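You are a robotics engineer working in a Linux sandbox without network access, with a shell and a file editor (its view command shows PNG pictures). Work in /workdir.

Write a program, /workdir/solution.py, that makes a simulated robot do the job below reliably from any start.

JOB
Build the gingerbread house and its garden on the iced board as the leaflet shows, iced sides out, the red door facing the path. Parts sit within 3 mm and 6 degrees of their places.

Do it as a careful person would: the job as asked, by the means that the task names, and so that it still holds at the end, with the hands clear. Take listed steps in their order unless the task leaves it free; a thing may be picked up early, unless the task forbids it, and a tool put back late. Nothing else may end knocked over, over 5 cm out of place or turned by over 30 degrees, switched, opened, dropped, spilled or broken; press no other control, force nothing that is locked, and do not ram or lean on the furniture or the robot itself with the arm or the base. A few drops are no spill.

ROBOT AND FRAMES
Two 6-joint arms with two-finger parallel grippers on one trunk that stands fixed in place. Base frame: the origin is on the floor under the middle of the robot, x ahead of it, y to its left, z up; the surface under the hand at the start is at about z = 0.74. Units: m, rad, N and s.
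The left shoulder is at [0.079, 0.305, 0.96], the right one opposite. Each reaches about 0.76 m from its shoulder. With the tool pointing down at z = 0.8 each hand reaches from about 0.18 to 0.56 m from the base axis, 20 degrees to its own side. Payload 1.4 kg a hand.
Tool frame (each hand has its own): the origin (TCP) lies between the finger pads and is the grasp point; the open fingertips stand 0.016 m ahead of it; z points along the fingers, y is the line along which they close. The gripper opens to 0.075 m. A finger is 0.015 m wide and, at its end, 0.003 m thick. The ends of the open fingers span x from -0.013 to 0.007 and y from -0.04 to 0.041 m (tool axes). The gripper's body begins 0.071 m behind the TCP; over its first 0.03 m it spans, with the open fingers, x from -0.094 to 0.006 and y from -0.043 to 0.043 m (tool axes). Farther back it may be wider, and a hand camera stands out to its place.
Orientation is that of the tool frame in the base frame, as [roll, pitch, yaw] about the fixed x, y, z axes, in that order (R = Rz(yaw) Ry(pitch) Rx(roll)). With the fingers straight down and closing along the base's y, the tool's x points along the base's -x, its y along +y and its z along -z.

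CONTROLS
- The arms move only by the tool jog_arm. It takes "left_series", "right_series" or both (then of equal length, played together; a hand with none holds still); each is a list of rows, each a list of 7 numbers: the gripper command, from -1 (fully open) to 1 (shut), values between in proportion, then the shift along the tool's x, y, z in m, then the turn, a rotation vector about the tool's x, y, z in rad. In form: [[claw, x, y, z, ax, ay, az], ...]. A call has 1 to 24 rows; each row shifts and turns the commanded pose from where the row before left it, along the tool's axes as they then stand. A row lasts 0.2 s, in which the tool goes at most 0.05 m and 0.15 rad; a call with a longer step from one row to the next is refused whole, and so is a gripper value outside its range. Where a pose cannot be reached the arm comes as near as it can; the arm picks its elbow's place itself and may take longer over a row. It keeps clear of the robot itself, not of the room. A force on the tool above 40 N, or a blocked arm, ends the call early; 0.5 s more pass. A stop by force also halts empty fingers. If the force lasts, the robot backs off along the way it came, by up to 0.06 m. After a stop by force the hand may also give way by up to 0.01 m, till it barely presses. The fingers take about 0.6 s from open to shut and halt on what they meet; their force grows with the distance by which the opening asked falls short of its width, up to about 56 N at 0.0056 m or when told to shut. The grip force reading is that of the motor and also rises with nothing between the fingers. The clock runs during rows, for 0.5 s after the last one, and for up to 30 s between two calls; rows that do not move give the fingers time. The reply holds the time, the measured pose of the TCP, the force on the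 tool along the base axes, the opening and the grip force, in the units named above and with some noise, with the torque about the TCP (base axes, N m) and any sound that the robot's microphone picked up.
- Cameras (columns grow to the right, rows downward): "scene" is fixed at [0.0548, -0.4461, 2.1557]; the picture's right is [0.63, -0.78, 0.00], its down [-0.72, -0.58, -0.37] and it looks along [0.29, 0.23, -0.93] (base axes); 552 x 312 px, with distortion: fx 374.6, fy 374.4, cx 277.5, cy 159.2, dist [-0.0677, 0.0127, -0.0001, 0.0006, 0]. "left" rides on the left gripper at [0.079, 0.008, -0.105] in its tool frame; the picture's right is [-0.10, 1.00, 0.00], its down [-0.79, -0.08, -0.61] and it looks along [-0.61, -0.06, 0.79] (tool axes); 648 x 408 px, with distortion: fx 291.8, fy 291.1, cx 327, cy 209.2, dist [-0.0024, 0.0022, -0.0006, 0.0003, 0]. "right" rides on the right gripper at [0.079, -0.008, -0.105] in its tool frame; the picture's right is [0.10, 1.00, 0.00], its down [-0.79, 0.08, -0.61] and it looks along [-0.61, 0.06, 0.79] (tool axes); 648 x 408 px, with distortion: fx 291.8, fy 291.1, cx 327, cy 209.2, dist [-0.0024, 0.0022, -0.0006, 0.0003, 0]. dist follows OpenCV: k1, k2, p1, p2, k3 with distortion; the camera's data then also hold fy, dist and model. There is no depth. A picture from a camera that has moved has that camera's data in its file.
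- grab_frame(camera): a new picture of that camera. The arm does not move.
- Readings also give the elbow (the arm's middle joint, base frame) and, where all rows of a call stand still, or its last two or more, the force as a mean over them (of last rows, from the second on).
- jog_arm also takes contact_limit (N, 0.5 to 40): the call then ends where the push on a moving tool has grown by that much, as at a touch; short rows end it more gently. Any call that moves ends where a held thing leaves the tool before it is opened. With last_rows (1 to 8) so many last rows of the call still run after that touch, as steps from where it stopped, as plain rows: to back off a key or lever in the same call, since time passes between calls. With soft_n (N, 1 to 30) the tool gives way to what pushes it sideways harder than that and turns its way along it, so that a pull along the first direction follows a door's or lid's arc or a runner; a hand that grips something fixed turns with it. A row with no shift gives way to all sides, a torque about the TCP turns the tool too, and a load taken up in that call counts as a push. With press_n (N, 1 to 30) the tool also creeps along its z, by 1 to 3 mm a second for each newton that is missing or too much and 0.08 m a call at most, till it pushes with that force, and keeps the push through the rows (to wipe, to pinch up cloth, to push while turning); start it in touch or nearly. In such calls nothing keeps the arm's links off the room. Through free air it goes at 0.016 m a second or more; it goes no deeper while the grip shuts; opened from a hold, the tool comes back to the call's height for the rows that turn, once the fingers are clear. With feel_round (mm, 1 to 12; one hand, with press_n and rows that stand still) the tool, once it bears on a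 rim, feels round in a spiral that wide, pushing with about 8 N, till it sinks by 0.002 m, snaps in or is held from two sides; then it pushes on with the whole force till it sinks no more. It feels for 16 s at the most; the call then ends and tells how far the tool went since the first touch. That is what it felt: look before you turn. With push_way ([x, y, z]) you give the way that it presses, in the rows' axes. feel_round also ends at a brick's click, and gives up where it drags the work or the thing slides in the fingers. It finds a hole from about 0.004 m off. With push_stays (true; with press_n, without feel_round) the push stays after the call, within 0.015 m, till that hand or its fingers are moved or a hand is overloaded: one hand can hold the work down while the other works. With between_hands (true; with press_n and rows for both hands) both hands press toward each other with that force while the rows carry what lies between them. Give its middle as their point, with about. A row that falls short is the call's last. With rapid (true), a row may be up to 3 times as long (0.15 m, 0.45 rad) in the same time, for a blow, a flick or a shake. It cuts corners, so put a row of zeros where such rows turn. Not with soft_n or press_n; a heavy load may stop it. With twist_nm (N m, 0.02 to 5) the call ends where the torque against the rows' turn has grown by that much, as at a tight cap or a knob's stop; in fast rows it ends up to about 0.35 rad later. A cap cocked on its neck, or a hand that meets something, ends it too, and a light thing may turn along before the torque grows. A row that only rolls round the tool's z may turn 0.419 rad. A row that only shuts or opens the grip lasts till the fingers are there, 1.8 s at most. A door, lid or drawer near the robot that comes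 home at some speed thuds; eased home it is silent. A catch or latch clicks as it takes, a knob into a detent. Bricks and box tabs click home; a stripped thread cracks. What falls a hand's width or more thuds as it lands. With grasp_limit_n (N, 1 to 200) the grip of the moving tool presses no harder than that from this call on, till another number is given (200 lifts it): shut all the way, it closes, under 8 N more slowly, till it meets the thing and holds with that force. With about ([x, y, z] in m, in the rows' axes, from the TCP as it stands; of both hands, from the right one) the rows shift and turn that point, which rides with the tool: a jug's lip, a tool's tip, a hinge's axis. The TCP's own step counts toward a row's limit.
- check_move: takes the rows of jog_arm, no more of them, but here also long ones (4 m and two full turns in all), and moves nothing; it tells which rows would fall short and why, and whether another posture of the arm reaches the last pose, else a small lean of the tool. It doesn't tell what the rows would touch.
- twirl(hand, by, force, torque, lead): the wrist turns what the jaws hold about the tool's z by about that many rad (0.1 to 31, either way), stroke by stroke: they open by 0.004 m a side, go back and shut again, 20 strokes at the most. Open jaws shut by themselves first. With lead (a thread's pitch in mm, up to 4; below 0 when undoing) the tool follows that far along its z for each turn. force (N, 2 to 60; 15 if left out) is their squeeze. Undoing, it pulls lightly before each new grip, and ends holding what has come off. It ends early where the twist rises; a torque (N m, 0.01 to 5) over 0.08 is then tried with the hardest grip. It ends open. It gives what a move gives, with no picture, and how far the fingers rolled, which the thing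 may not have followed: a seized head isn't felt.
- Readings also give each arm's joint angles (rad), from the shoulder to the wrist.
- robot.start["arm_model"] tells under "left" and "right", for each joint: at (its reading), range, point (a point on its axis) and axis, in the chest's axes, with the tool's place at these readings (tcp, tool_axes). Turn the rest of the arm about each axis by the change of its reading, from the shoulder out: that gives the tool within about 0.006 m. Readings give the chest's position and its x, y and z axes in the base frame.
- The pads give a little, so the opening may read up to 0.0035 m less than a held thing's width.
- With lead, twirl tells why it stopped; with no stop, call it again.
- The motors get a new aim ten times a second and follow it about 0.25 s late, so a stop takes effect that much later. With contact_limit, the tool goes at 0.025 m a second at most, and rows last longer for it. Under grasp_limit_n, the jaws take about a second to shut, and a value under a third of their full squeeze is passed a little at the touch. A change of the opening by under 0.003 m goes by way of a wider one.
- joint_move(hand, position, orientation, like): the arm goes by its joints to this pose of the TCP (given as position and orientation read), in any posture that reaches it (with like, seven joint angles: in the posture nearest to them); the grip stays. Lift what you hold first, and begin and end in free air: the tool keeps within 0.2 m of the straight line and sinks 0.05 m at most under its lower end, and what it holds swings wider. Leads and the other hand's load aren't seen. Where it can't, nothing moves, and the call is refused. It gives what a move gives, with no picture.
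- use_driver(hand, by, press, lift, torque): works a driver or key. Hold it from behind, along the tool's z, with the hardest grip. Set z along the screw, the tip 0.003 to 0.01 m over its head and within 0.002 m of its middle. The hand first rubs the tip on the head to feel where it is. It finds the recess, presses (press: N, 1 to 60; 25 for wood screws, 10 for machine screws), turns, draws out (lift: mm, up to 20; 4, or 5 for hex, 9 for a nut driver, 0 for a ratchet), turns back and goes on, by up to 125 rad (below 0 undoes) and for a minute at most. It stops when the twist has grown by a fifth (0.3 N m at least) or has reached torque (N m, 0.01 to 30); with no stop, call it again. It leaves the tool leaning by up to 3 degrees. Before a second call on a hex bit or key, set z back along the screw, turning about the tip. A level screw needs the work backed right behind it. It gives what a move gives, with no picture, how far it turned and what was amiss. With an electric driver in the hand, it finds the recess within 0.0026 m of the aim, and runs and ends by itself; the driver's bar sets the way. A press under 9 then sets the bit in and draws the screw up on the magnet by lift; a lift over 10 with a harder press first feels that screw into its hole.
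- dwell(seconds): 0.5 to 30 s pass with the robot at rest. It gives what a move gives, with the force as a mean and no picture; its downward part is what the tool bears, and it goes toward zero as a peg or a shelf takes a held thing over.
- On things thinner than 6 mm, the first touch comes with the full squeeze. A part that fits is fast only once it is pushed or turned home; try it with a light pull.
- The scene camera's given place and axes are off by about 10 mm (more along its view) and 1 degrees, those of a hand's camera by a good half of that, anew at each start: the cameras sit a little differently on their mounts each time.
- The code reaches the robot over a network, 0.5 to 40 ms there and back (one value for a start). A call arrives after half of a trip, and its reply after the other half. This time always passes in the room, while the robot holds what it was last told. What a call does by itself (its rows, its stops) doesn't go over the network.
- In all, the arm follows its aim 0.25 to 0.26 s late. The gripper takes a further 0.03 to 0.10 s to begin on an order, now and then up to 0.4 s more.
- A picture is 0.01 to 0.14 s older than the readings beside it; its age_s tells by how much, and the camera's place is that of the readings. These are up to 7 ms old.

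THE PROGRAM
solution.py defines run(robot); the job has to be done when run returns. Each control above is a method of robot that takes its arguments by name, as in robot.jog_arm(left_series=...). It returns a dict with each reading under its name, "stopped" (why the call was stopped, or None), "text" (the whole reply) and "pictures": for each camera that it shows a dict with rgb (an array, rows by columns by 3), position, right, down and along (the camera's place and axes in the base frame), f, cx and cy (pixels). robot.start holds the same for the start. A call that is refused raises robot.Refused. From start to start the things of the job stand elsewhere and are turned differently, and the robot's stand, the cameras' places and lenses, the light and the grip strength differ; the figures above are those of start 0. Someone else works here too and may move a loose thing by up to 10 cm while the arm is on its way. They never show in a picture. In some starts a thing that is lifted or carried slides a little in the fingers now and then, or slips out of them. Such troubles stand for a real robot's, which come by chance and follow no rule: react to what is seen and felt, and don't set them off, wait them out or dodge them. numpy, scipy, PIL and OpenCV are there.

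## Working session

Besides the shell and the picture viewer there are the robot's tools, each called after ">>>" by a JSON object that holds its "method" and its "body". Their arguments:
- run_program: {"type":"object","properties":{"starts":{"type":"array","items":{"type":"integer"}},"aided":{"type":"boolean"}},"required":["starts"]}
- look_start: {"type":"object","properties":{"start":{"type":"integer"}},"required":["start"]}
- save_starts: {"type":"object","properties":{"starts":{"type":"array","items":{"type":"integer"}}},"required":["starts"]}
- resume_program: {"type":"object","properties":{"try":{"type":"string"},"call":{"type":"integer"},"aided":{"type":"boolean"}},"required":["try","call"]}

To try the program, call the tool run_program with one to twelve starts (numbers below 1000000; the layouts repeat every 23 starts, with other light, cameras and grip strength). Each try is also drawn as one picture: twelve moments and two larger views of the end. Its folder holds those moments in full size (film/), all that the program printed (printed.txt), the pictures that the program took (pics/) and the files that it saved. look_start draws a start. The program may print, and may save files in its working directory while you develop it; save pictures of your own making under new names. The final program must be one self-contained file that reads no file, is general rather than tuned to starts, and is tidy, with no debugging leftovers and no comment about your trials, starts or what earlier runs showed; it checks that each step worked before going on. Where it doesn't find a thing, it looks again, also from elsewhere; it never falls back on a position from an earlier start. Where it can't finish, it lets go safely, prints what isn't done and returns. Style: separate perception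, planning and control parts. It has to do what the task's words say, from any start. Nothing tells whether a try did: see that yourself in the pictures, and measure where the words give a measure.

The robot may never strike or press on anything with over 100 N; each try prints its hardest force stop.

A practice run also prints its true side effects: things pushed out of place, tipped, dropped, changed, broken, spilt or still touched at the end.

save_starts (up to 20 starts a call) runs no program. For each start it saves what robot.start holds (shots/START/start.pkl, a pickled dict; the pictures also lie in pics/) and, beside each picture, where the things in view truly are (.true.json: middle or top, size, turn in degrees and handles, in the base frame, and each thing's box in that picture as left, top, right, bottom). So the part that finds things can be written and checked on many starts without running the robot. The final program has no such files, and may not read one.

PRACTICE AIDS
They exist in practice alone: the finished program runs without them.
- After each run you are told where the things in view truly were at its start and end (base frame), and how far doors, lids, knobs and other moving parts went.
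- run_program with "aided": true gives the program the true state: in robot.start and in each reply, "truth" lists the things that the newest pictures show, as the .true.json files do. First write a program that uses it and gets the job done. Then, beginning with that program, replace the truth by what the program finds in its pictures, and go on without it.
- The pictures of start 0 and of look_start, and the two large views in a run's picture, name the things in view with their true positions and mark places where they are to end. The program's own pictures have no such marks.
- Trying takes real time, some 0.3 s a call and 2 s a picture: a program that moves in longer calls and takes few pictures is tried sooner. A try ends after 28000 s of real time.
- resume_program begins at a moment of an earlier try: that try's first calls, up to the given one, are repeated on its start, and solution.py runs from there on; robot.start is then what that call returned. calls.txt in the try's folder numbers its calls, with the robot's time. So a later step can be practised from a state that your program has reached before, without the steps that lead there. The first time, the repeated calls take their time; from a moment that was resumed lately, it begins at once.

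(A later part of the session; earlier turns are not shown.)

```bash
cd /workdir && cat src/80_task.py
```

```text
# ============================================================================
# The task
# ============================================================================

PADS = np.array([(0, 0, 0.012), (0.007, 0, -0.02), (-0.03, 0, -0.02)])
NUDGED = np.array([0.002, 0.002, 0, 0, 0, 0.01])
SHOVED = np.array([0.012, 0.012, 0, 0, 0, 0.12])
HOOK = np.array([0.02, 0, 0.052])
SHIFTED = 0.008  # a thing that is found this far off calls for a new plan
SETBACK = 2.5    # and so does a step that turns out this much costlier
PROBES = [0.0004 * np.sqrt(max(k - 2, 0)) * np.array([np.cos(2.4 * k), np.sin(2.4 * k)]) for k in range(18)]


class Seating:
    """How a held piece stands to the pose in which it is to be let go; in the axes of the support."""

    def __init__(self, arm, place, pose):
        self.arm, self.piece, self.place, self.pose = arm, arm.held, place, pose
        self.planned = pose @ inverse(arm.held.local)
        self.cameras = [arm]

    def tool(self, height, aside=0.0):
        """The tool pose for this height along the way in; a round piece keeps the roll it has."""
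        roll = offset(self.pose, self.planned @ self.piece.local)[3] if self.piece.name == "stick" else 0.0
        return (self.place.support.pose @ shifts(self.place.way * height + aside)
                @ self.pose @ turn(x=roll) @ inverse(self.piece.local))

    def misses(self):
        joints = JOINTS[self.piece.name]
        return apply(inverse(self.place.support.pose) @ self.piece.pose, joints) - apply(self.pose, joints)

    def height(self):
        return (self.misses() @ self.place.way).mean()

    def sideways(self):
        return self.misses().mean(axis=0) - self.place.way * self.height()


class Builder:
    def __init__(self, robot):
        self.start = robot.start
        self.world = World(robot.start)
        self.eyes = Eyes(robot, self.world)
        self.planner = Planner(self.world)
        self.drives = {arm: Drive(robot, self.world, arm) for arm in self.world.arms}
        self.poor_posts = []
        self.attempts = collections.Counter()
        self.origins = {rack: np.eye(4) for rack in self.world.racks}  # where it stood, in its own frame

    # Getting about

    def go(self, arm, posture):
        """Take the arm to a posture; the other one makes way if it must."""
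        world, other = self.world, self.world.other(arm)
        in_the_way = arm.boxes(posture).gap(other.boxes(), 0.07) < 0.07 and not other.held
        path = None if in_the_way else find_path(world, arm, posture)
        if path is None:
            aside = find_path(world, other, REST)
            if aside is not None:
                self.drives[other].travel(aside)
            path = find_path(world, arm, posture)
        if path is None:
            raise Stuck("no free way for the %s arm" % arm.name)
        self.drives[arm].travel(path)

    def tour(self, spot, distance, arms=None):
        """Yield one view of a spot after another, each from somewhere else."""
        world = self.world
        for arm in arms or sorted(world.arms, key=lambda arm: -arm.side * spot[1]):
            for posture in overviews(world, arm, spot, distance) if arm.held is None else ():
                with contextlib.suppress(Stuck):
                    self.go(arm, posture)
                    if arm.opening < 0.06:
                        self.drives[arm].jaws(FULL_OPENING)
                    yield self.eyes.view(arm)

    # Finding things

    def survey(self):
        """Find the board, the racks and the leaflet, and learn how the arms err."""
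        world, eyes = self.world, self.eyes
        overhead = View(self.start["pictures"]["scene"], world.overhead, [])
        for body in [world.board] + world.racks + [world.leaflet]:
            eyes.find(overhead, body)
        for arm in world.arms:
            eyes.calibrate(arm, arm.sight)
        for arm in world.arms[::-1]:
            self.locate(world.board, [arm])
            for rack in world.racks:
                if rack in world.unknown or rack.pose[1, 3] * arm.side > 0:
                    self.locate(rack)
            self.go(arm, REST)
        if world.leaflet in world.unknown:
            eyes.find(eyes.view(), world.leaflet)

    def locate(self, body, arms=None):
        """Measure the board or a rack with a hand's camera; if it is not there, search for it."""
        world, eyes, members = self.world, self.eyes, self.world.on(body)
        if body not in world.unknown:
            for view in itertools.islice(self.tour(body.middle, 0.3, arms), 2):
                if eyes.match([view], members, members, ROUGH, 0.6, 80) or eyes.find(view, body):
                    return
        for arm in world.arms:
            self.go(arm, REST)
        spots = [(0.5, y, TABLE_Z) for y in (0, 0.33, -0.33)]
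        if eyes.find(eyes.view(), body):
            spots.insert(0, body.middle)
        for spot in spots:
            for view in itertools.islice(self.tour(np.array(spot), 0.33), 2):
                if eyes.find(view, body):
                    return
        raise Stuck("the %s is nowhere to be seen" % body.name)

    def search(self, piece):
        """Find a piece that has fallen or been moved."""
        world, eyes = self.world, self.eyes
        below = np.r_[piece.middle[:2], TABLE_Z]
        for spot in [below] + [np.array((0.45, y, TABLE_Z)) for y in (0, 0.33, -0.33)]:
            for view in itertools.islice(self.tour(spot, 0.28), 3):
                standing_ = [body for body in world.things() if body is not world.leaflet]
                eyes.match([view], standing_, standing_, NORMAL)
                if eyes.find_stray([view], piece):
                    return
        raise Stuck("the %s is nowhere to be seen" % piece.name)

    def sees(self, arm, body, stages, share=0.5):
        """Measure a thing that is to be handled, along with what it stands on and what else stands there."""
        world, support = self.world, body.parent or body
        members = world.on(support)
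        if support in world.racks:
            world.belief.loosen(support, NUDGED)
        return self.eyes.match([self.eyes.view(arm)], members, members, stages, share)

    def watch(self, arm, others, tools):
        """Post the free hand where it sees the arm's piece at the last of these tool poses."""
        world, piece, watcher = self.world, arm.held, self.world.other(arm)
        keep_out = Boxes.join([arm.boxes()] + [arm.boxes(arm.solve(tool)) for tool in tools])
        spots = np.array([*JOINTS[piece.name]] + [HOOK] * (piece.name == "cane"))
        with arm.supposed(arm.solve(tools[-1])):
            postures = viewpoint(world, watcher, piece, others, spots, keep_out,
                                 0.1 * sharpness(world, arm, piece, others), self.poor_posts)
        for posture in postures[:8]:
            path = find_path(world, watcher, posture)
            if path is not None:
                self.drives[watcher].travel(path)
                if watcher.opening < 0.06:
                    self.drives[watcher].jaws(FULL_OPENING)
                return [arm, watcher]
        return [arm]

    def track(self, piece, cameras, others, stages):
        return self.eyes.track([self.eyes.view(arm) for arm in cameras], piece, others, stages)

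    def confirm(self, piece, cameras, others):
        """Make sure how a piece sits in the fingers after it was carried."""
        if not self.track(piece, cameras, others, NORMAL):
            self.poor_posts.append(cameras[-1].camera.pose[:3, 3])
            raise Stuck("the %s cannot be made out in the fingers" % piece.name)

    # Taking and passing

    def close_in(self, arm, body, grasp, look):
        """From the stand-off, bring the open fingers round a thing."""
        drive = self.drives[arm]
        if not look(NORMAL):
            raise Stuck("the %s hand does not see the %s" % (arm.name, body.name))
        drive.settle(body.pose @ grasp.poses @ shift(z=-STAND_OFF), PADS, 0.002, 2)
        drive.glide(body.pose @ grasp.poses @ shift(z=-0.003))
        if not look(FINE) or drive.settle(body.pose @ grasp.poses, PADS, 0.0012, 5) > 0.004:
            drive.draw_back()
            raise Stuck("the %s hand does not get round the %s" % (arm.name, body.name))

    def reach_for(self, arm, body, grasp):
        """Bring the open fingers round a thing where it stands; returns False if it is found to have moved."""
        world, drive, support = self.world, self.drives[arm], body.parent or body
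        planned = body.pose @ grasp.poses
        self.go(arm, look_out(world, arm, planned @ shift(z=-STAND_OFF), support))
        drive.prepare(grasp.openings)
        if not self.sees(arm, body, NORMAL, 0.58) and support in world.racks:
            self.locate(support)
            drive.prepare(grasp.openings)
        if misfit(planned, body.pose @ grasp.poses, PADS) > SHIFTED:
            return False
        self.go(arm, arm.solve(body.pose @ grasp.poses @ shift(z=-STAND_OFF)))
        self.close_in(arm, body, grasp, lambda stages: self.sees(arm, body, stages))
        return True

    def grip(self, arm, piece, grasp):
        """Close the fingers, which centres the piece between them."""
        drive = self.drives[arm]
        if not drive.pinch(grasp.widths):
            drive.jaws(grasp.openings)
            self.world.jostle(piece, IN_HAND, arm.tool.pose)
            drive.draw_back()
            raise Stuck("the %s hand missed the %s" % (arm.name, piece.name))
        aside = offset(grasp.poses, inverse(piece.pose) @ arm.tool.pose) * (1, 0, 1, 0, 1, 0)
        piece.parent, piece.local = arm.tool, inverse(grasp.poses @ nudge(aside))
        arm.held, arm.width = piece, float(grasp.widths)
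        self.world.jostle(piece, IN_HAND, arm.tool.pose)

    def let_go(self, arm):
        drive, arm.held = self.drives[arm], None
        drive.jaws(opening_to_leave(self.world, arm))
        drive.draw_back()

    def take(self, arm, piece, grasp):
        """Draw a piece out of where it stands; if it sticks, leave it there for another try."""
        world, drive, way_out = self.world, self.drives[arm], self.planner.way_out(piece)
        if not self.reach_for(arm, piece, grasp):
            return
        support, world.stands[piece], gripped = piece.parent, piece.pose, arm.tool.pose
        self.grip(arm, piece, grasp)
        if drive.push(shifts(way_out * 0.015 / norm(way_out)) @ gripped, 0.007) < 0.7:
            drive.glide(gripped, pace=0.004, free=False)
            piece.attach(support)
            piece.put(world.stands[piece])
            self.let_go(arm)
            raise Stuck("the %s sticks" % piece.name)
        lifted = shifts(way_out) @ gripped
        drive.glide(lifted, pace=0.006, free=False)
        drive.settle(lifted, PADS, 0.006, 2)

    def hand_over(self, giver, grasp):
        piece, taker = giver.held, self.world.other(giver)
        fingers = taker.fingers + giver.fingers
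        postures = self.planner.meeting(giver, grasp)
        if not postures:
            raise Stuck("the hands cannot meet")
        self.go(giver, postures[0])
        planned = present_grasp(giver)
        self.confirm(piece, self.watch(giver, giver.fingers, [giver.tool.pose])[-1:], fingers)

        def still_fits():
            return (self.planner.passing_cost(giver, present_grasp(giver), grasp)
                    < self.planner.passing_cost(giver, planned, grasp) + SETBACK)

        def look(stages):
            return (self.track(piece, [taker, giver], fingers, stages) or stages is FINE) and still_fits()

        if not still_fits():
            return
        self.drives[taker].prepare(grasp.openings)
        self.go(taker, taker.solve(piece.pose @ grasp.poses @ shift(z=-STAND_OFF - 0.01)))
        self.close_in(taker, piece, grasp, look)
        self.grip(taker, piece, grasp)
        self.let_go(giver)

    # Sliding the racks

    def shove(self, rack, goal):
        """Slide a rack over the table with open fingers, and note where it belongs."""
        world, (cost, arm, hold) = self.world, self.planner.shove(rack, goal)
        self.attempts[rack] += 1
        if not np.isfinite(cost):
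            raise Stuck("no way to slide the %s" % rack.name)
        move = offset(rack.pose, goal)
        if not self.reach_for(arm, rack, hold):
            return
        drive, start = self.drives[arm], rack.pose
        touch = until_touch(start @ hold.poses, arm.opening, np.sign(move[1]) * start[:3, 1],
                            Boxes.join([body.boxes() for body in world.on(rack)]))
        drive.glide(touch, pace=0.004)
        rack.move(move * drive.push(start @ nudge(move) @ inverse(start) @ touch, 0.012))
        world.belief.loosen(rack, SHOVED)
        drive.glide(rack.pose @ hold.poses, pace=0.004, free=False)
        drive.draw_back()
        self.locate(rack)
        self.origins[rack] = inverse(rack.pose) @ start @ self.origins[rack]

    def draw_near(self, pieces):
        """Draw a rack nearer if none of these pieces is within easy reach; tell whether it was tried."""
        rack = pieces[0].parent
        if rack in self.world.racks and self.attempts[rack] < 3 and min(map(self.planner.reach_cost, pieces)) > 1.5:
            goal = self.planner.nearer_pose(rack)
            if goal is not None:
                self.shove(rack, goal)
                return True
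        return False

    def displaced(self, rack):
        move = offset(np.eye(4), self.origins[rack])
        return norm(move[:3]) > 0.025 or norm(move[3:]) > 15 * DEG

    # Putting in place

    def post_watch(self, seating, *heights):
        tools = [seating.tool(0) @ shift(z=-STAND_OFF)] + [seating.tool(height) for height in heights]
        seating.cameras = self.watch(seating.arm, self.world.on(seating.place.support), tools)

    def measure(self, seating):
        if seating.place.kind in HOUSE:
            self.world.sway()
        self.track(seating.piece, seating.cameras, self.world.on(seating.place.support), FINE)
        self.note("seen", seating.misses())

    def insert(self, arm, place):
        """Put the held piece in its place, unless it turns out to sit too badly in the fingers."""
        world, drive = self.world, self.drives[arm]
        costs, poses = self.planner.leaves(arm, arm.held, place, present_grasp(arm), GRACE)
        seating = Seating(arm, place, poses[0])

        def still_fits():
            return self.planner.leaves(arm, arm.held, place, present_grasp(arm), GRACE)[0][0] <= costs[0] + SETBACK

        hovers = np.array([seating.tool(place.depth + gap) for gap in (0.04, 0.03, 0.02, 0.012)])
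        if misfit(arm.tool.pose, hovers[-1], PADS) > 0.03:
            hovers = arm.solve(hovers)
            merits = np.minimum(margin(hovers), 0.05) + np.minimum(arm.boxes(hovers).gap(world.obstacles()), 0.005)
            self.go(arm, hovers[merits.argmax()])
        self.post_watch(seating, 0, place.mouth)
        self.confirm(arm.held, seating.cameras, world.on(place.support))
        if not still_fits():
            return
        drive.glide(seating.tool(seating.height()), seating.tool(place.mouth + HOVER + 0.002), pace=0.006)
        self.measure(seating)
        if self.lower(seating, still_fits):
            self.centre(seating)
            return self.release(seating)
        self.back_out(seating, place.depth + 2 * HOVER - seating.height())
        if still_fits():
            self.poor_posts.append(seating.cameras[-1].camera.pose[:3, 3])
            raise Stuck("the %s does not go in" % place.name)

    def lower(self, seating, still_fits):
        """Try the piece lightly, again and again, until it sinks in; tell whether it did."""
        place, drive = seating.place, self.drives[seating.arm]
        aside, blocks = np.zeros(3), 0
        while blocks < len(PROBES) and still_fits():
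            level = seating.height()
            probe = (PROBES[blocks] + (0, self.world.swayed(place))) @ [np.cross((0, 1, 0), place.way), (0, 1, 0)]
            aim = max(min(level, place.mouth + 0.004) - 0.011, 0.0 if place.drop else -0.003)
            drive.glide(seating.tool(level, aside + probe), seating.tool(aim, aside + probe), pace=0.004, free=False)
            self.note("peck", seating.misses())
            if seating.height() < 0.003 or seating.height() > aim + 0.0045 and blocks % 2:
                self.measure(seating)
            if seating.height() < 0.0016 + 0.0001 * blocks + 0.2 * place.drop:
                return True
            if seating.height() > aim + 0.0045:
                blocks += 1
                aside = np.clip(aside - 0.5 * (seating.sideways() - probe), -0.002, 0.002)
                self.back_out(seating, HOVER)
            else:
                aside = 0 * aside
        return False

    def back_out(self, seating, by):
        way = seating.place.support.pose[:3, :3] @ seating.place.way
        self.drives[seating.arm].glide(shifts(0.004 * way) @ seating.arm.tool.pose,
                                       seating.tool(seating.height() + by), pace=0.007)

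    def centre(self, seating):
        """Shift a piece that has room to all sides to the middle of its place."""
        drive = self.drives[seating.arm]
        for step in range(5 if seating.place.loose else 0):
            if norm(seating.sideways()) < 0.001:
                break
            if step:
                drive.press_on(seating.tool(seating.height()))
            else:
                drive.glide(seating.tool(0), pace=0.003, free=False)
            self.measure(seating)

    def stand_up(self, arm, place):
        """Push a leaning piece upright between open fingers, so that it drops into its slot."""
        drive = self.drives[arm]
        for opening, lean, tilt in ((0.015, 6 * DEG, 2 * DEG), (0.027, 0, 7 * DEG)):
            drive.jaws(opening)
            goal = righting(arm, place, lean, tilt)
            drive.glide(goal, pace=0.003, free=False)
            drive.settle(goal, PADS[:1], 0.0012, 3)

    def release(self, seating):
        world, piece, place = self.world, seating.piece, seating.place.upright
        sunk = -place.way * (place.drop + seating.height()) * bool(place.drop)
        piece.attach(place.support)
        piece.local = shifts(sunk) @ piece.local if place is seating.place else place.pose
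        world.jostle(piece, 2 * SEATED)
        place.piece, seating.arm.held = piece, None
        if place is not seating.place:
            self.stand_up(seating.arm, place)
        self.let_go(seating.arm)
        if place.support is world.board:
            shares = self.eyes.review([self.eyes.view(arm) for arm in seating.cameras])
            self.note("placed", place.miss(piece)[None])
            if piece not in shares or min(shares.values()) < 0.4 or any(map(self.is_crooked, world.places)):
                self.inspect()

    def adjust(self, place):
        """Set a piece true that is down in its place, without lifting it."""
        world, piece = self.world, place.piece
        self.attempts[place] += 1
        arm, grasps = min(((arm, self.planner.takes(arm, piece, np.zeros(3), GRACE)) for arm in world.arms),
                          key=lambda choice: choice[1].costs.min())
        grasp = grasps[grasps.costs.argmin()]
        if grasp.costs < 12 and self.reach_for(arm, piece, grasp):
            self.grip(arm, piece, grasp)
            poses, held = place.poses(), inverse(place.support.pose) @ piece.pose
            seating = Seating(arm, place, poses[np.abs(poses - held).sum(axis=(1, 2)).argmin()])
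            try:
                self.post_watch(seating, 0)
                self.measure(seating)
                self.drives[arm].glide(seating.tool(0), pace=0.003, free=False)
                self.measure(seating)
                self.centre(seating)
            finally:
                self.release(seating)

    def note(self, word, misses):
        pass

    # Checking

    def is_crooked(self, place):
        return (place.piece is not None and self.attempts[place] < 3
                and not place.holds(place.piece, 0.0024 if place.loose else 0.003))

    def inspect(self):
        """Look the work over from both sides, and free each place whose piece is not in it."""
        world, best = self.world, {}
        for arm in world.arms:
            for view in itertools.islice(self.tour(world.board.middle + (0, 0, 0.04), 0.24, [arm]), 1):
                for piece, share in self.eyes.review([view]).items():
                    best[piece] = max(best.get(piece, 0), share)
            self.go(arm, REST)
        for piece, share in best.items():
            if share < 0.35:
                world.lose(piece)
            else:
                world.claim(piece)

    # The order of things

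    def free_pieces(self, place):
        """The pieces that could fill a place; strays come first."""
        world = self.world
        placed = [other.piece for other in world.places]
        free = [piece for piece in world.pieces if piece.name == place.kind and piece not in placed]
        return [piece for piece in free if piece.parent not in world.racks] or free

    def plan(self, place):
        """The cheapest route for a piece to this place, from where things are now."""
        world, planner = self.world, self.planner
        for arm in world.arms:
            if arm.held:
                return planner.route(arm.held, place, [(arm, present_grasp(arm))])
        return min((planner.route(piece, place, planner.first_holds(piece)) for piece in self.free_pieces(place)),
                   key=lambda route: route.cost)

    def advance(self, place):
        """Do the next thing that brings a piece nearer to this place."""
        if not self.held() and self.draw_near(self.free_pieces(place)):
            return
        route = self.route = self.plan(place)
        if not np.isfinite(route.cost):
            raise Stuck("no way to bring the %s to its place" % place.name)
        arm, grasp = route.holds[0]
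        try:
            if arm.held is None:
                self.take(arm, route.piece, grasp)
            elif len(route.holds) > 1:
                grasp = route.holds[1][1]
                self.hand_over(arm, grasp)
            else:
                self.insert(arm, route.place)
        except Stuck:
            self.planner.shun(route.piece, grasp)
            raise

    def recover(self):
        """After a mishap, settle which hand holds what."""
        world = self.world
        for arm in world.arms:
            self.drives[arm].regain()
            piece, other = arm.held, world.other(arm)
            if piece and arm.squeeze < HOLDING:
                arm.held = None
                if other.held is piece:
                    piece.attach(other.tool)
                else:
                    world.lose(piece)
        for arm in world.arms:
            if arm.held and arm.held.parent is not arm.tool:
                self.let_go(arm)

    def held(self):
        return next((arm.held for arm in self.world.arms if arm.held), None)

    def next_place(self):
        """The first place, in the leaflet's order, that there is work to do for."""
        held = self.held()
        return next((place for place in self.world.places if (
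            place.piece is None and place.kind == held.name if held else
            place.piece is None or self.is_crooked(place))), None)

    def step(self, place):
        """Do the next thing for a place; with none left, look whether all is well."""
        world = self.world
        missing = [body for body in [world.board] + world.racks + world.pieces if body in world.unknown]
        if missing:
            (self.search if missing[0] in world.pieces else self.locate)(missing[0])
        elif place is None:
            self.inspect()
            return self.next_place() is None
        elif place.piece is None:
            self.advance(place)
        else:
            self.adjust(place)
        return False

    def build(self):
        mishaps = collections.Counter()
        with contextlib.suppress(Stuck):
            self.survey()
        for _ in range(150):
            place = self.next_place()
            try:
                if self.step(place):
                    return
            except Stuck as mishap:
                print("Trying again: %s." % mishap)
                mishaps[place] += 1
                with contextlib.suppress(Stuck):
                    self.recover()
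                if mishaps[place] > 7:
                    return

    def tidy_up(self):
        """Put back what is still in a hand and the racks that were drawn near, and take both hands clear."""
        for _ in range(8):
            with contextlib.suppress(Stuck):
                self.recover()
                if self.held():
                    self.advance(self.world.homes[self.held()])
                for rack in self.world.racks:
                    if not self.held() and self.displaced(rack):
                        self.shove(rack, rack.pose @ self.origins[rack])
        for arm in self.world.arms:
            with contextlib.suppress(Stuck):
                self.go(arm, REST)

    def undone(self):
        return [place.name for place in self.world.places if place.piece is None or not place.holds(place.piece)]


def run(robot):
    builder = Builder(robot)
    builder.build()
    builder.tidy_up()
    undone = builder.undone()
    print("Not done: %s." % ", ".join(undone) if undone else "The house and its garden are built.")
```

```bash
cd /workdir && cat src/60_plan.py
```

```text
# ============================================================================
# Planning: grasps, handovers, paths and points of view
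# ============================================================================

STAND_OFF = 0.045     # a grasp is approached from this far back along the fingers
SPARE = 0.014         # by this much the fingers open wider than what they take
LEEWAY = 0.007        # and by this much when they let go
LIFT = 0.025          # a piece is drawn this far out of its rack
MEETING_POINTS = [(0.36, 0, 0.93), (0.3, 0, 0.96), (0.4, 0, 1.0), (0.35, 0.1, 0.97), (0.35, -0.1, 0.97)]
GRACE = 0.002         # a plan keeps this much room in reserve for the grasp to turn out differently
HOVER = 0.006         # the gap over its place at which a piece is lined up


class Grasps:
    """Tool poses in a piece's frame, with the widths gripped and a cost for each."""

    def __init__(self, poses, widths, costs):
        self.poses, self.widths, self.costs = map(np.asarray, (poses, widths, costs))
        self.openings = np.minimum(self.widths + SPARE, FULL_OPENING)

    def __getitem__(self, index):
        return Grasps(self.poses[index], self.widths[index], self.costs[index])

    def __len__(self):
        return len(self.costs)

    def plus(self, costs):
        return Grasps(self.poses, self.widths, self.costs + costs)

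    def likeness(self, pose):
        apart = (self.poses - pose)[:, :3, 1:] / (1, 0.4, 0.02)
        return np.exp(-np.sum(apart ** 2, axis=(1, 2)))

    def best(self, count):
        """The cheapest ones, thinned out so that they differ."""
        rank, chosen = self.costs.copy(), []
        while len(chosen) < count and np.isfinite(rank).any():
            chosen.append(rank.argmin())
            rank += self.likeness(self.poses[chosen[-1]])
            rank[chosen[-1]] = np.inf
        return self[np.array(chosen, int)]


def present_grasp(arm):
    return Grasps([inverse(arm.held.local)], [arm.width], [0.0])


def both_ways(tip, closing, along, width, cost):
    """The two tool poses that put the fingertips at a point, given in millimetres."""
    return [(frame((tip - 14.5 * along) * MM, np.c_[np.cross(y, along), y, along]), width * MM, cost)
            for y in (closing, -closing)]


def pinches(shape):
    """Grasps on a biscuit's two faces, from every side."""
    mask = np.zeros((500, 500), np.uint8)
    cv2.fillPoly(mask, [np.rint(loop + 250).astype(np.int32) for loop in shape.loops], 1)
    z, x = np.argwhere(mask).mean(axis=0) - 250
    middle, grasps = np.array([x, 0, z]), []

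    def inside(points):
        return mask[tuple(np.rint(points[..., [2, 0]].T + 250).astype(int))]

    for angle, aside in itertools.product(np.arange(0, 360, 15) * DEG, range(-63, 64, 7)):
        along = np.array([np.sin(angle), 0, -np.cos(angle)])
        side = np.cross((0, 1, 0), along)
        line = middle + aside * side + np.outer(np.arange(-90, 90), along)
        hits = inside(line)
        for depth in (9.5, 15, 22, 30) if hits.any() else ():
            tip = line[hits.argmax()] + depth * along
            pad = tip + np.array([a * side - b * along for a in range(-6, 7, 2) for b in range(1, 20, 2)])
            cover, after_slide = inside(pad).mean(), inside(pad + (0, 0, 15)).mean()
            if cover > 0.35 and inside(tip - 2 * along):
                cost = (5 * (1 - cover) ** 2 + 4 * (1 - after_slide) ** 4
                        + (norm(tip - 8 * along - middle) / 60) ** 2)
                grasps += both_ways(tip, np.array([0.0, 1, 0]), along, THICK, cost)
    return grasps


def clasps(centre, closing, width, cost, depths):
    """Grasps across a rod at one spot, from all round the line of closing."""
    closing = np.array(closing, float)
    first = np.cross(closing, (0, 1, 0) if abs(closing[1]) < 0.99 else (1, 0, 0))
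    grasps = []
    for angle, depth in itertools.product(np.arange(0, 360, 15) * DEG, depths):
        along = rot(angle * closing) @ first / norm(first)
        grasps += both_ways(centre + depth * along, closing, along, width, cost + 2.5 / depth)
    return grasps


def grasp_set(kind):
    """Biscuits are taken only by their faces; across their edges they break."""
    shape, grasps = SHAPES[kind], []
    if kind == "cane":
        for z, angle in itertools.product((12, 26, 40), np.arange(0, 180, 22.5) * DEG):
            grasps += clasps((0, 0, z), (np.sin(angle), np.cos(angle), 0), 7.7, 1.0, (9,))
        grasps += clasps((6, 0, 58), (0, 1, 0), 7.7, 0, (12,))
    elif kind == "stick":
        for x, angle in itertools.product((-36, -18, 0, 18, 36), np.arange(0, 180, 15) * DEG):
            grasps += clasps((x, 0, 0), (0, np.cos(angle), np.sin(angle)), 10.8, (x / 36) ** 2, (3, 5.5))
    grasps = Grasps(*zip(*grasps or pinches(shape)))
    return grasps[hand_boxes(grasps.poses, grasps.openings).gap(shape.boxes) > 0.0015]


def edge_pushes():
    """Tool poses, in a rack's frame, with both fingertips before its near side."""
    return Grasps(*zip(*[
        push for y, pitch in itertools.product((-88, -94), np.array((15, 22, 30)) * DEG) for push in both_ways(
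            np.array([0, y, -9.0]), np.array([1.0, 0, 0]), np.array([0, np.sin(pitch), -np.cos(pitch)]), 46, 1 - pitch)]))


def until_touch(tool, opening, way, boxes):
    """The tool pose, shifted along a way, at which the fingers come up against these boxes."""
    tools = shifts(np.outer(np.arange(0, 0.03, 0.0005), way)) @ tool
    clear = finger_boxes(tools, opening).gap(boxes) > 0
    return tools[np.argmax(clear[:-1] & ~clear[1:])]


def penalty(value, least, ample):
    """A cost that is small for an ample value, and grows without bound towards the least."""
    return np.where(value > least, ((ample - least) / np.maximum(value - least, 1e-9)) ** 1.5 / 4, np.inf)


def posture_cost(arm, tools, grace=0.0):
    return penalty(margin(arm.solve(tools)) + 10 * grace, 0.0, 0.2)


def station_cost(arm, piece, grasps, spare, rise, obstacles, grace=0.0):
    """The cost of taking or leaving a piece at a pose, by each grasp."""
    tools = piece @ grasps.poses
    above = rise * (1 + 0.025 / max(norm(rise), 0.001))
    stops = np.stack([tools, tools @ shift(z=-STAND_OFF), shifts(rise) @ tools, tools, shifts(above) @ tools])
    costs = posture_cost(arm, stops[:3], grace).max(axis=0)
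    able = np.flatnonzero(costs < 20)
    costs[costs >= 20] = np.inf
    if len(able):
        openings = np.minimum(np.add.outer((spare, spare, 0, 0, 0), grasps.widths[able]), FULL_OPENING)
        gaps = arm.boxes(arm.solve(stops[:, able]), openings, load=False).gap(obstacles, 0.015)
        costs[able] += penalty(gaps.min(axis=0) + grace, 0.0, 0.006)
    return costs


def meeting_cost(first, second, grace=0.0):
    """For each pair of grasps, the cost of two hands holding one piece by them."""
    def room(tools, openings):
        return Boxes.join([hand_boxes(tools, openings), WAKE.boxes.at(tools)])

    costs = np.empty((len(first), len(second)))
    for i, (pose, opening) in enumerate(zip(first.poses, first.openings)):
        gaps = room(inverse(pose) @ second.poses, second.openings).gap(room(np.eye(4), opening), 0.025)
        costs[i] = penalty(gaps + grace, 0.003, 0.016)
    return costs


class Route:
    """How a piece gets to its place: the hands in turn, each with its grasp."""

    def __init__(self, piece, place, cost=np.inf, holds=()):
        self.piece, self.place, self.cost, self.holds = piece, place, cost, holds


class Planner:
    HANDOVER = 4.0
    LEANING = 45.0
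    STOPOVER = 3.0

    def __init__(self, world):
        self.world = world
        self.grasps = {kind: grasp_set(kind) for kind in SHAPES}

    def shun(self, piece, grasp):
        """Make grasps like one that failed less likely to be chosen."""
        grasps = self.grasps[piece.name]
        self.grasps[piece.name] = grasps.plus(2 * grasps.likeness(grasp.poses))

    def way_out(self, piece):
        """The shift that frees a piece from where it is."""
        for place in self.world.places:
            if piece.name == place.kind and norm(place.miss(piece)) < 0.015:
                return self.world.board.pose[:3, :3] @ place.way * max(place.depth + HOVER, LIFT)
        return np.array([0, 0, LIFT])

    def takes(self, arm, piece, rise, grace=0.0):
        """The piece's grasps, with the cost of taking it from where it is."""
        grasps, obstacles = self.grasps[piece.name], self.world.obstacles([piece])
        return grasps.plus(station_cost(arm, piece.pose, grasps, SPARE, rise, obstacles, grace))

    def leaves(self, arm, piece, place, grasps, grace=0.0):
        """For each grasp, the cost of putting a piece in its place, and the pose it then has."""
        support, obstacles = place.support.pose, self.world.obstacles([piece])
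        rise = support[:3, :3] @ place.way * (place.depth + HOVER)
        poses = place.poses()
        costs = np.array([station_cost(arm, support @ pose, grasps, LEEWAY, rise, obstacles, grace)
                          for pose in poses])
        return costs.min(axis=0) + self.LEANING * place.lean ** 2, poses[costs.argmin(axis=0)]

    def meeting_poses(self, piece, middle):
        """Poses of the piece in the free air before the board."""
        return shifts(middle) @ TURNINGS @ shifts(-piece.shape.middle)

    def handover_costs(self, piece, giver, given, taken):
        """For each pair of grasps, the cost of passing the piece from one to the other."""
        poses = self.meeting_poses(piece, (0.36, 0, 0.93))[:, None]
        giving = posture_cost(giver, poses @ given.poses).astype(np.float32)
        taking = posture_cost(self.world.other(giver), poses @ taken.poses).astype(np.float32)
        postures = np.array([(column[:, None] + taking).min(axis=0) for column in giving.T])
        return self.HANDOVER + postures + meeting_cost(given, taken)

    def passing_cost(self, giver, given, grasp):
        """The cost of the other hand's coming to this grasp, with the giver standing as it does."""
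        tools = giver.tool.pose @ inverse(given.poses[0]) @ grasp.poses @ np.array([np.eye(4), shift(z=-STAND_OFF)])
        return (meeting_cost(given, grasp[None], GRACE)[0, 0]
                + posture_cost(self.world.other(giver), tools, GRACE).max())

    def first_holds(self, piece):
        return [(arm, self.takes(arm, piece, self.way_out(piece))) for arm in self.world.arms]

    def route(self, piece, place, starts):
        """The cheapest route from any of the first holds, given as arms with their grasps.

        A cane may first be stood in a hole turned another way, and be taken up again from there."""
        world, grasps, places = self.world, self.grasps[piece.name], place.ways_in()
        routes = [self.direct(piece, way, starts) for way in places]
        if place.support is world.board and place.kind == "cane" and routes[0].cost > self.STOPOVER:
            routes += [self.stopover(piece, place, starts, hole.turned(yaw * DEG)) for hole in world.places
                       if hole.kind == "cane" and hole.piece is None for yaw in (-50, -90, -130)]
        for count, way, (arm, first) in itertools.product((1, 2), places, starts):
            least = min(*(route.cost for route in routes), 200) - count * (self.HANDOVER + 1) - first.costs.min()
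            if least > 0:
                last = grasps.plus(self.leaves(world.other(arm) if count == 1 else arm, piece, way, grasps)[0])
                if last.costs.min() < least:
                    stages = [first.best(60)] + [grasps.best(120)] * (count - 1) + [last.best(60)]
                    routes.append(self.relay(piece, way, arm, stages))
        return min(routes, key=lambda route: route.cost)

    def direct(self, piece, place, starts):
        """The cheapest route in one hand."""
        routes = [Route(piece, place)]
        for arm, first in starts:
            first = first[np.isfinite(first.costs)]
            if len(first):
                costs = first.costs + self.leaves(arm, piece, place, first, GRACE if arm.held else 0.0)[0]
                routes.append(Route(piece, place, costs.min(), [(arm, first[costs.argmin()])]))
        return min(routes, key=lambda route: route.cost)

    def stopover(self, piece, place, starts, stop):
        """The route to a stop on the way, at the cost of going on from there too."""
        route = self.direct(piece, stop, starts)
        with piece.supposed(place.support.pose @ route.place.pose):
            route.cost += self.STOPOVER + self.direct(piece, place, self.first_holds(piece)).cost
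        return route

    def relay(self, piece, place, arm, stages):
        """The cheapest chain of grasps, one from each stage, with the hands taking turns."""
        if not all(map(len, stages)):
            return Route(piece, place)
        costs, chains = stages[0].costs, [[(arm, grasp)] for grasp in stages[0]]
        for given, taken in zip(stages, stages[1:]):
            totals = costs[:, None] + self.handover_costs(piece, arm, given, taken) + taken.costs
            arm, costs = self.world.other(arm), totals.min(axis=0)
            chains = [chains[i] + [(arm, grasp)] for i, grasp in zip(totals.argmin(axis=0), taken)]
        return Route(piece, place, costs.min(), chains[costs.argmin()])

    def meeting(self, giver, grasp):
        """The giver's postures for passing its piece on to this grasp, best first."""
        piece, taker = giver.held, self.world.other(giver)
        poses = np.concatenate([self.meeting_poses(piece, middle) for middle in MEETING_POINTS])
        giving, taking = poses @ inverse(piece.local), poses @ grasp.poses
        back = shift(z=-STAND_OFF)
        stops = [(giver, giving), (giver, giving @ back), (taker, taking), (taker, taking @ back)]
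        costs = sum(posture_cost(arm, tools) for arm, tools in stops)
        costs += 0.1 * sum(np.abs(arm.solve(tools) - REST).sum(axis=1) for arm, tools in stops[::2])
        obstacles, choices = self.world.obstacles(), []
        for index in np.argsort(costs)[:40]:
            if np.isfinite(costs[index]):
                gives, takes = giver.solve(giving[index]), taker.solve(taking[index])
                room = min(arm.boxes(arm.solve(tools[index])).gap(obstacles) for arm, tools in stops)
                apart = min(giver.link_boxes(gives).gap(taker.boxes(takes)),
                            taker.link_boxes(takes).gap(giver.boxes(gives)))
                choices.append((costs[index] + penalty(min(room, apart), 0.015, 0.03), index))
        return [giver.solve(giving[index]) for cost, index in sorted(choices) if np.isfinite(cost)]

    def reach_cost(self, piece):
        return min(grasps.costs.min() for _, grasps in self.first_holds(piece))

    def nearer_pose(self, rack):
        """Where a rack is best drawn to for its pieces to be within reach; None if it had better stay."""
        world = self.world
        others = Boxes.join([body.boxes() for body in world.things() if not body.rides_on(rack)])

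        def cost(pose):
            with rack.supposed(pose):
                return sum(min(self.reach_cost(piece), 8) for piece in world.on(rack)[1:])

        best, least, room = None, cost(rack.pose) - 0.5, rack.boxes().gap(others, 0.025)
        for distance, aside in itertools.product((0.03, 0.05, 0.07, 0.09, 0.11), (-0.35, 0, 0.35)):
            pose = rack.pose @ shift(aside * distance, -distance)
            if rack.shape.boxes.at(pose).gap(others) >= room and cost(pose) + 12 * distance < least:
                best, least = pose, cost(pose) + 12 * distance
        return best

    def shove(self, rack, goal):
        """The hand and the tool pose, in the rack's frame, that slide it to a goal.

        It is pushed by its near side, and drawn by open fingers low round one of its biscuits."""
        world, move = self.world, offset(rack.pose, goal)[:3]
        options = [(edge_pushes(), [])] if move[1] > 0 else []
        for piece in world.on(rack)[1:] if move[1] < 0 else ():
            grasps = self.grasps[piece.name]
            poses = piece.local @ grasps.poses
            tips = poses[:, :3] @ (0, 0, 0.0145, 1)
            costs = tips[:, 2] / 0.02 + np.abs(np.cross(tips, move)[:, 2]) / norm(move) / 0.02
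            options += [(Grasps(poses, grasps.widths, costs), [piece])] * bool(piece.shape.loops)
        choices = []
        for arm, (holds, between_fingers) in itertools.product(world.arms, options):
            for pose in (rack.pose, goal):
                with rack.supposed(pose):
                    holds = holds.plus(station_cost(arm, pose, holds, SPARE, np.zeros(3),
                                                    world.obstacles(between_fingers)))
            choices.append((holds.costs.min(), arm, holds[holds.costs.argmin()]))
        return min(choices, key=lambda choice: choice[0], default=(np.inf, None, None))
```

```bash
cd /workdir && cat src/62_paths.py src/70_motion.py
```

```text
class Stuck(Exception):
    """A step did not work out."""


REST = np.array([-0.25, -0.3, 1.5, 1.45, np.pi / 2, -0.25])
HAND_SPOTS = np.array([(0, 0, 0.03, 1), (0.09, 0, -0.11, 1), (-0.09, 0, -0.08, 1)])


def detours(arm, joints):
    """Postures near the given one, from which the hand has more room."""
    tool = arm.frames(joints)[-1]
    inward = (arm.foot - tool)[:3, 3] * (1, 1, 0)
    up, back, inward = np.array([0, 0, 1.0]), -tool[:3, 2], inward / norm(inward)
    aside = np.cross(up, inward)
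    steps = [0.04 * up, 0.04 * back, 0.09 * up, 0.09 * back, 0.06 * up + 0.03 * inward,
             0.13 * up + 0.07 * inward, 0.06 * up + 0.1 * inward, 0.07 * (up + back), 0.15 * up,
             0.07 * up + 0.04 * (inward + aside), 0.07 * up + 0.04 * (inward - aside)]
    postures = arm.solve(shifts(np.array(steps)) @ tool)
    return list(postures[margin(postures) > -0.05])


def look_out(world, arm, tool, support):
    """A posture over a tool pose, high enough to miss these things even if they were moved."""
    top = max(apply(body.pose, body.shape.corners)[:, 2].max() for body in world.on(support))
    layer = Boxes(shift(0.5, 0, top - 0.2)[None], np.array([(0.6, 1.0, 0.2)]))
    joints = arm.solve(tool)
    postures = np.array([joints] + detours(arm, joints))
    moved = np.linalg.norm(arm.frames(postures)[-1][:, :3, 3] - tool[:3, 3], axis=1)
    merit = (np.minimum(arm.boxes(postures).gap(layer), 0.012) - 0.05 * moved
             + np.minimum(arm.boxes(postures).gap(world.obstacles()), 0.015)
             + 0.1 * np.minimum(margin(postures), 0.05))
    return postures[merit.argmax()]


def joint_line(a, b, step):
    return np.linspace(a, b, int(np.abs(b - a).max() / step) + 2)


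def find_path(world, arm, goal):
    """Postures to pass on the way to the goal, with as little time near things as can be; or None."""
    obstacles, ends = world.around(arm), np.array([arm.joints, goal])
    end_gaps, end_points = arm.boxes(ends).gap(obstacles), arm.frames(ends)[-1][:, :3, 3]
    leaving, arriving = ([tuple(posture) for posture in [end] + detours(arm, end)] for end in ends)
    halfways = [REST, (ends[0] + REST) / 2, (goal + REST) / 2] + [np.r_[end[0], REST[1:5], goal[5]] for end in ends]

    @functools.lru_cache(maxsize=None)
    def risk(a, b):
        line = joint_line(np.array(a), np.array(b), 0.035)
        gaps, tools = arm.boxes(line).gap(obstacles), arm.frames(line)[-1]
        travelled = np.linalg.norm(tools[:, None, :3, 3] - end_points, axis=2)
        wanted = np.minimum((end_gaps - 0.3 * np.abs(end_gaps) + 0.05 * travelled).min(axis=1), 0.008)
        if np.any(gaps < np.minimum(wanted, 0.003)):
            return np.inf
        steps = np.linalg.norm(np.diff(tools[:, :3] @ HAND_SPOTS.T, axis=0), axis=1).max(axis=1)
        danger = np.exp(-np.maximum(gaps, 0) / 0.008) - np.exp(-5)
        return 60 * steps @ (danger[1:] + danger[:-1]) + 20 * np.any(gaps < wanted)

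    trails = []
    for first, last, halfway in itertools.product(leaving, arriving, [None] + halfways):
        trail = [first, last] if halfway is None else [first, tuple(halfway), last]
        length = np.abs(np.diff([leaving[0]] + trail + [arriving[0]], axis=0)).max(axis=1)
        trails.append((risk(leaving[0], first) + risk(last, arriving[0]) + np.sum(length + 0.1 * (length > 0)), trail))
    least, best = np.inf, None
    for cost, trail in sorted(trails):
        if cost + 0.2 >= least:
            break
        for a, b in zip(trail, trail[1:]):
            cost += risk(a, b) if cost < least else 0
        if cost < least:
            least, best = cost, [np.array(posture) for posture in trail + [arriving[0]]]
    return best


def looking_at(arm, point, distances, off_centre):
    """Tool poses from which the hand's camera sees a point past the fingers."""
    draws = np.random.default_rng(0).uniform(-1, 1, (6, 4000))
    azimuth, height, below, aside, roll = (np.array([0, 39, 11, 0, 0])[:, None] + draws[:5] * np.array(
        [180, 31, 0.5 * off_centre, off_centre, 60])[:, None]) * DEG
    distance = np.interp(draws[5], (-1, 1), distances)
    level = frame(rotation=[[0, 0, 1], [1, 0, 0], [0, 1, 0]])
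    cameras = (shifts(point) @ turns(2, azimuth) @ turns(1, height) @ level
               @ shifts(np.outer(distance, (0, 0, -1))) @ turns(2, roll) @ turns(0, -below) @ turns(1, aside))
    return cameras @ inverse(arm.camera.local)


def overviews(world, arm, spot, distance, count=3):
    """Easy postures, high over the table, from which the hand sees a spot from different sides."""
    tools = looking_at(arm, spot, (distance, distance + 0.09), 8)
    postures = arm.solve(tools)
    eyes = (tools @ arm.camera.local)[:, :3, 3]
    rank = (0.3 * np.abs(postures - REST).sum(axis=1) - np.minimum(margin(postures), 0.4)
            + 3 * np.linalg.norm(eyes - spot, axis=1))
    rank[(tools[:, 2, 3] < 0.92) | (margin(postures) < 0.05)] = np.inf
    able = np.flatnonzero(np.isfinite(rank))
    if len(able):
        rank[able[arm.boxes(postures[able]).gap(world.obstacles()) < 0.02]] = np.inf
    chosen = []
    while len(chosen) < count and np.isfinite(rank).any():
        chosen.append(rank.argmin())
        rank[np.linalg.norm(eyes - eyes[chosen[-1]], axis=1) < 0.12] = np.inf
    return list(postures[chosen])


def sharpness(world, arm, piece, reference):
    """What the arm's picture would tell of the piece's pose relative to the reference bodies."""
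    edges = Edges(arm.sight.but(bodies=world.bodies()), [piece] + reference, 2)
    spreads = [np.linalg.inv(4 * edges.information(bodies, piece.pose) + np.diag(np.repeat(sigma, 3) ** -2.0))
               for bodies, sigma in (([piece], (0.01, 0.1)), (reference, (0.002, 0.005)))]
    return np.linalg.inv(spreads[0] + spreads[1] * bool(reference))


def viewpoint(world, arm, piece, reference, spots, keep_out, known, avoid):
    """Postures from which the arm sees where the given spots of a piece are, best first."""
    point = apply(piece.pose, spots.mean(axis=0))
    postures = np.r_[arm.joints[None], arm.solve(looking_at(arm, point, (0.16, 0.36), 22))]
    postures = postures[margin(postures) > 0.1]
    gaps = np.minimum(arm.boxes(postures).gap(world.obstacles()), arm.boxes(postures).gap(keep_out) - 0.01)
    postures = postures[gaps > 0.02]
    eyes = (arm.frames(postures)[-1] @ arm.camera.local)[:, :3, 3]
    effort = 0.1 * np.abs(postures - arm.joints).max(axis=1) + 0.1 / margin(postures)
    effort[np.all(postures == arm.joints, axis=1)] = 0
    for eye in avoid:
        effort += 5 * (np.linalg.norm(eyes - eye, axis=1) < 0.07)
    levers = np.vstack([np.c_[np.eye(3), np.cross(np.eye(3), spot).T] for spot in spots])

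    def blur(information):
        return np.sqrt(np.trace(levers @ np.linalg.inv(information) @ levers.T) / len(spots))

    rank, choices = effort + 4 * np.linalg.norm(eyes - point, axis=1), []
    for _ in range(min(36, len(postures))):
        index = rank.argmin()
        with arm.supposed(postures[index]):
            remaining = blur(known + sharpness(world, arm, piece, reference))
        if remaining < 0.85 * blur(known):
            choices.append((remaining * (1 + 0.4 * effort[index]), index))
        rank += 1.2 * np.exp(-np.sum((eyes - eyes[index]) ** 2, axis=1) / 0.05 ** 2)
    return [postures[index] for _, index in sorted(choices)]


def opening_to_leave(world, arm):
    """The opening at which the fingers are drawn back with the most room to all sides."""
    obstacles = world.around(arm)
    openings = np.minimum(arm.width + np.array([LEEWAY, 0.01, 0.014, 0.018, 0.024, 0.03]), FULL_OPENING)
    tools = arm.tool.pose @ shifts(np.outer(np.linspace(0, STAND_OFF, 6), (0, 0, -1)))
    gaps = [finger_boxes(tools, opening).gap(obstacles, 0.012) for opening in openings]
    return openings[np.argmax(np.min(gaps, axis=1) + 0.3 * np.mean(gaps, axis=1))]


def righting(arm, place, lean, tilt):
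    """The tool pose, tilted further back, at which the near finger holds a piece at this lean in its slot."""
    support, tip = place.support.pose, arm.tool.pose @ (0, 0, 0.0145, 1)
    tool = frame(tip[:3], rot(tilt * support[:3, 0])) @ shifts(-tip[:3]) @ arm.tool.pose
    piece = support @ (place.leaning(lean) if lean else place).pose
    return until_touch(tool, arm.opening, support[:3, 1], SHAPES[place.kind].boxes.at(piece))


# ============================================================================
# Control: moving soft arms with friction in their joints
# ============================================================================

FRICTION = np.array([0.005, 0.014, 0.009, 0.0095, 0.008, 0.007])  # lag of each joint, rad
HOLDING = 1.6  # the least squeeze, in N, at which the fingers count as holding something
STRAIN = 0.055  # a tool that lags by this much pushes with some 10 N


def in_rows(start, goals):
    """Poses that lead through the goals in steps short enough for a row."""
    poses = [start]
    for goal in goals:
        step = offset(poses[-1], goal)
        poses += list(between(poses[-1], goal, int(max(norm(step[:3]) / 0.045, norm(step[3:]) / 0.14)) + 1))
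    return poses[1:]


class Drive:
    """Moves one arm. Joints lag their command by their friction, which it makes up for."""

    def __init__(self, robot, world, arm):
        self.robot, self.world, self.arm = robot, world, arm
        self.command = arm.read_pose(arm.joints)
        self.grip = float(1 - 2 * min(arm.opening / FULL_OPENING, 1))
        self.droop = np.zeros(6)

    def send(self, postures, grip=None):
        """Command the postures, one a row, and then a row in which only the grip may change."""
        grip = self.grip if grip is None else grip
        poses = in_rows(self.command, self.arm.read_pose(postures))
        poses.append(poses[-1])
        while poses:
            poses = self.play(poses[:24], grip) + poses[24:]

    def play(self, poses, grip):
        """One call; returns the poses that remain if a merely light hold has ended it early."""
        rows = [[self.grip] + offset(a, b).tolist() for a, b in zip([self.command] + poses, poses)]
        rows[-1][0] = self.grip = grip
        reply = self.robot.jog_arm(**{self.arm.name + "_series": rows})
        for arm in self.world.arms:
            arm.take_reading(reply)
        self.command = self.arm.read_pose(self.arm.joints) if reply["stopped"] else poses[-1]
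        if any(arm.held and arm.squeeze < HOLDING for arm in self.world.arms):
            raise Stuck("a piece has slipped out of the fingers")
        if not reply["stopped"]:
            return []
        if "held thing" not in reply["stopped"]:
            raise Stuck("the %s arm was stopped: %s" % (self.arm.name, reply["stopped"]))
        nearest = np.argmin([norm(offset(self.command, pose) * np.repeat((1, 0.2), 3)) for pose in poses])
        return in_rows(self.command, poses[nearest:])

    def regain(self):
        """A stop takes the command back to where the arm is, if the arm was pushed aside."""
        if np.abs(self.lag()).max() > 0.05:
            self.command = self.arm.read_pose(self.arm.joints)

    def lag(self):
        return self.arm.read_joints(self.command) - self.arm.joints - self.droop

    def learn(self, change):
        """After a free move, what lag is not friction is droop; a stretched arm lags for other reasons."""
        moved = (np.abs(change) > 0.012) & (self.arm.joints[2] > 0.7)
        self.droop += 0.25 * moved * np.clip(self.lag() - FRICTION * np.sign(change), -0.012, 0.012)

    def leg(self, a, b, obstacles):
        """Postures for the rows from a to b: slow near things, and towards both ends."""
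        line = joint_line(a, b, 0.02)
        done = np.abs(line - a).max(axis=1)
        pace = np.minimum(np.interp(self.arm.boxes(line).gap(obstacles), (0.005, 0.035), (0.025, 0.09)),
                          0.025 + 0.7 * np.minimum(done, done[-1] - done))
        rows = np.r_[0, np.cumsum(2 * np.diff(done) / (pace[1:] + pace[:-1]))]
        shares = np.interp(np.linspace(0, rows[-1], int(rows[-1]) + 2)[1:], rows, np.linspace(0, 1, len(line)))
        return a + np.outer(shares, b - a) + self.droop + FRICTION * np.clip((b - a) / 0.003, -1, 1)

    def travel(self, path):
        """Go through postures in the free air."""
        obstacles = self.world.around(self.arm)
        legs = [(a, b) for a, b in zip([self.arm.joints] + path, path) if np.abs(b - a).max() > 0.002]
        if legs:
            self.send(np.concatenate([self.leg(a, b, obstacles) for a, b in legs]))
            self.learn(legs[-1][1] - legs[-1][0])

    def glide(self, *goals, pace=0.012, free=True, load=0.0):
        """Move the true tool straight through poses nearby, by the pace in each row."""
        arm, poses, ways = self.arm, [self.arm.tool.pose], []
        for goal in goals:
            step = offset(poses[-1], goal)
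            count = int(max(norm(step[:3]), 0.2 * norm(step[3:])) / pace) + 1
            poses += list(between(poses[-1], goal, count))
            ways += [count] * count
        changes = arm.solve(np.array(poses))
        ways = np.clip(np.diff(changes, axis=0) * np.array(ways)[:, None] / 0.0015, -1, 1)
        backlash = arm.flaws.values[12:] * np.abs(ways) * (np.sign(ways) - arm.slack_side)
        before, rest = arm.joints, arm.joints + self.droop + load
        self.send(rest + np.r_[0.8 * FRICTION * ways[:1], changes[1:] - changes[0] + backlash + FRICTION * ways])
        if free and len(goals) == 1:
            self.learn(arm.joints - before)

    def settle(self, goal, spots, tolerance, tries=4):
        """Glide until spots on the tool are where the goal puts them; returns by how much they miss."""
        for _ in range(tries):
            if misfit(self.arm.tool.pose, goal, spots) < tolerance:
                break
            self.glide(goal)
        return misfit(self.arm.tool.pose, goal, spots)

    def draw_back(self):
        self.glide(self.arm.tool.pose @ shift(z=-STAND_OFF), pace=0.008, free=False)

    def jaws(self, width):
        """The jaws shake the joints loose, so the arm is first relieved of what it still lags."""
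        self.send([self.arm.joints + 0.5 * self.droop], float(np.clip(1 - 2 * width / FULL_OPENING, -1, 1)))

    def prepare(self, width):
        """The jaws step by whole millimetres from where they stand, so they start from shut."""
        self.jaws(0.0)
        self.jaws(width)

    def pinch(self, width):
        """Biscuits shatter under the full squeeze: ask for just a little less than the width."""
        self.jaws((width / MM // 2 * 2 + 0.4) * MM)
        return self.arm.squeeze > HOLDING

    def push(self, goal, stride):
        """Glide in strides against a load that the joints give way to; returns the share of the way made."""
        arm, start = self.arm, self.arm.tool.pose
        move, done = offset(start, goal), 0.0
        length = norm(move[:3])
        for _ in range(int(length / stride) + 10):
            if done > length - 0.002 or norm(offset(arm.read_pose(arm.joints), self.command)[:3]) > STRAIN:
                break
            self.press_on(start @ nudge(move * min((done + stride) / length, 1)))
            done = offset(start, arm.tool.pose)[:3] @ move[:3] / length
        return done / length

    def press_on(self, goal):
        """Glide on, keeping up the force that the joints already bear beyond their friction."""
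        lag = self.lag()
        self.glide(goal, pace=0.004, free=False, load=lag - np.clip(lag, -FRICTION, FRICTION))
```

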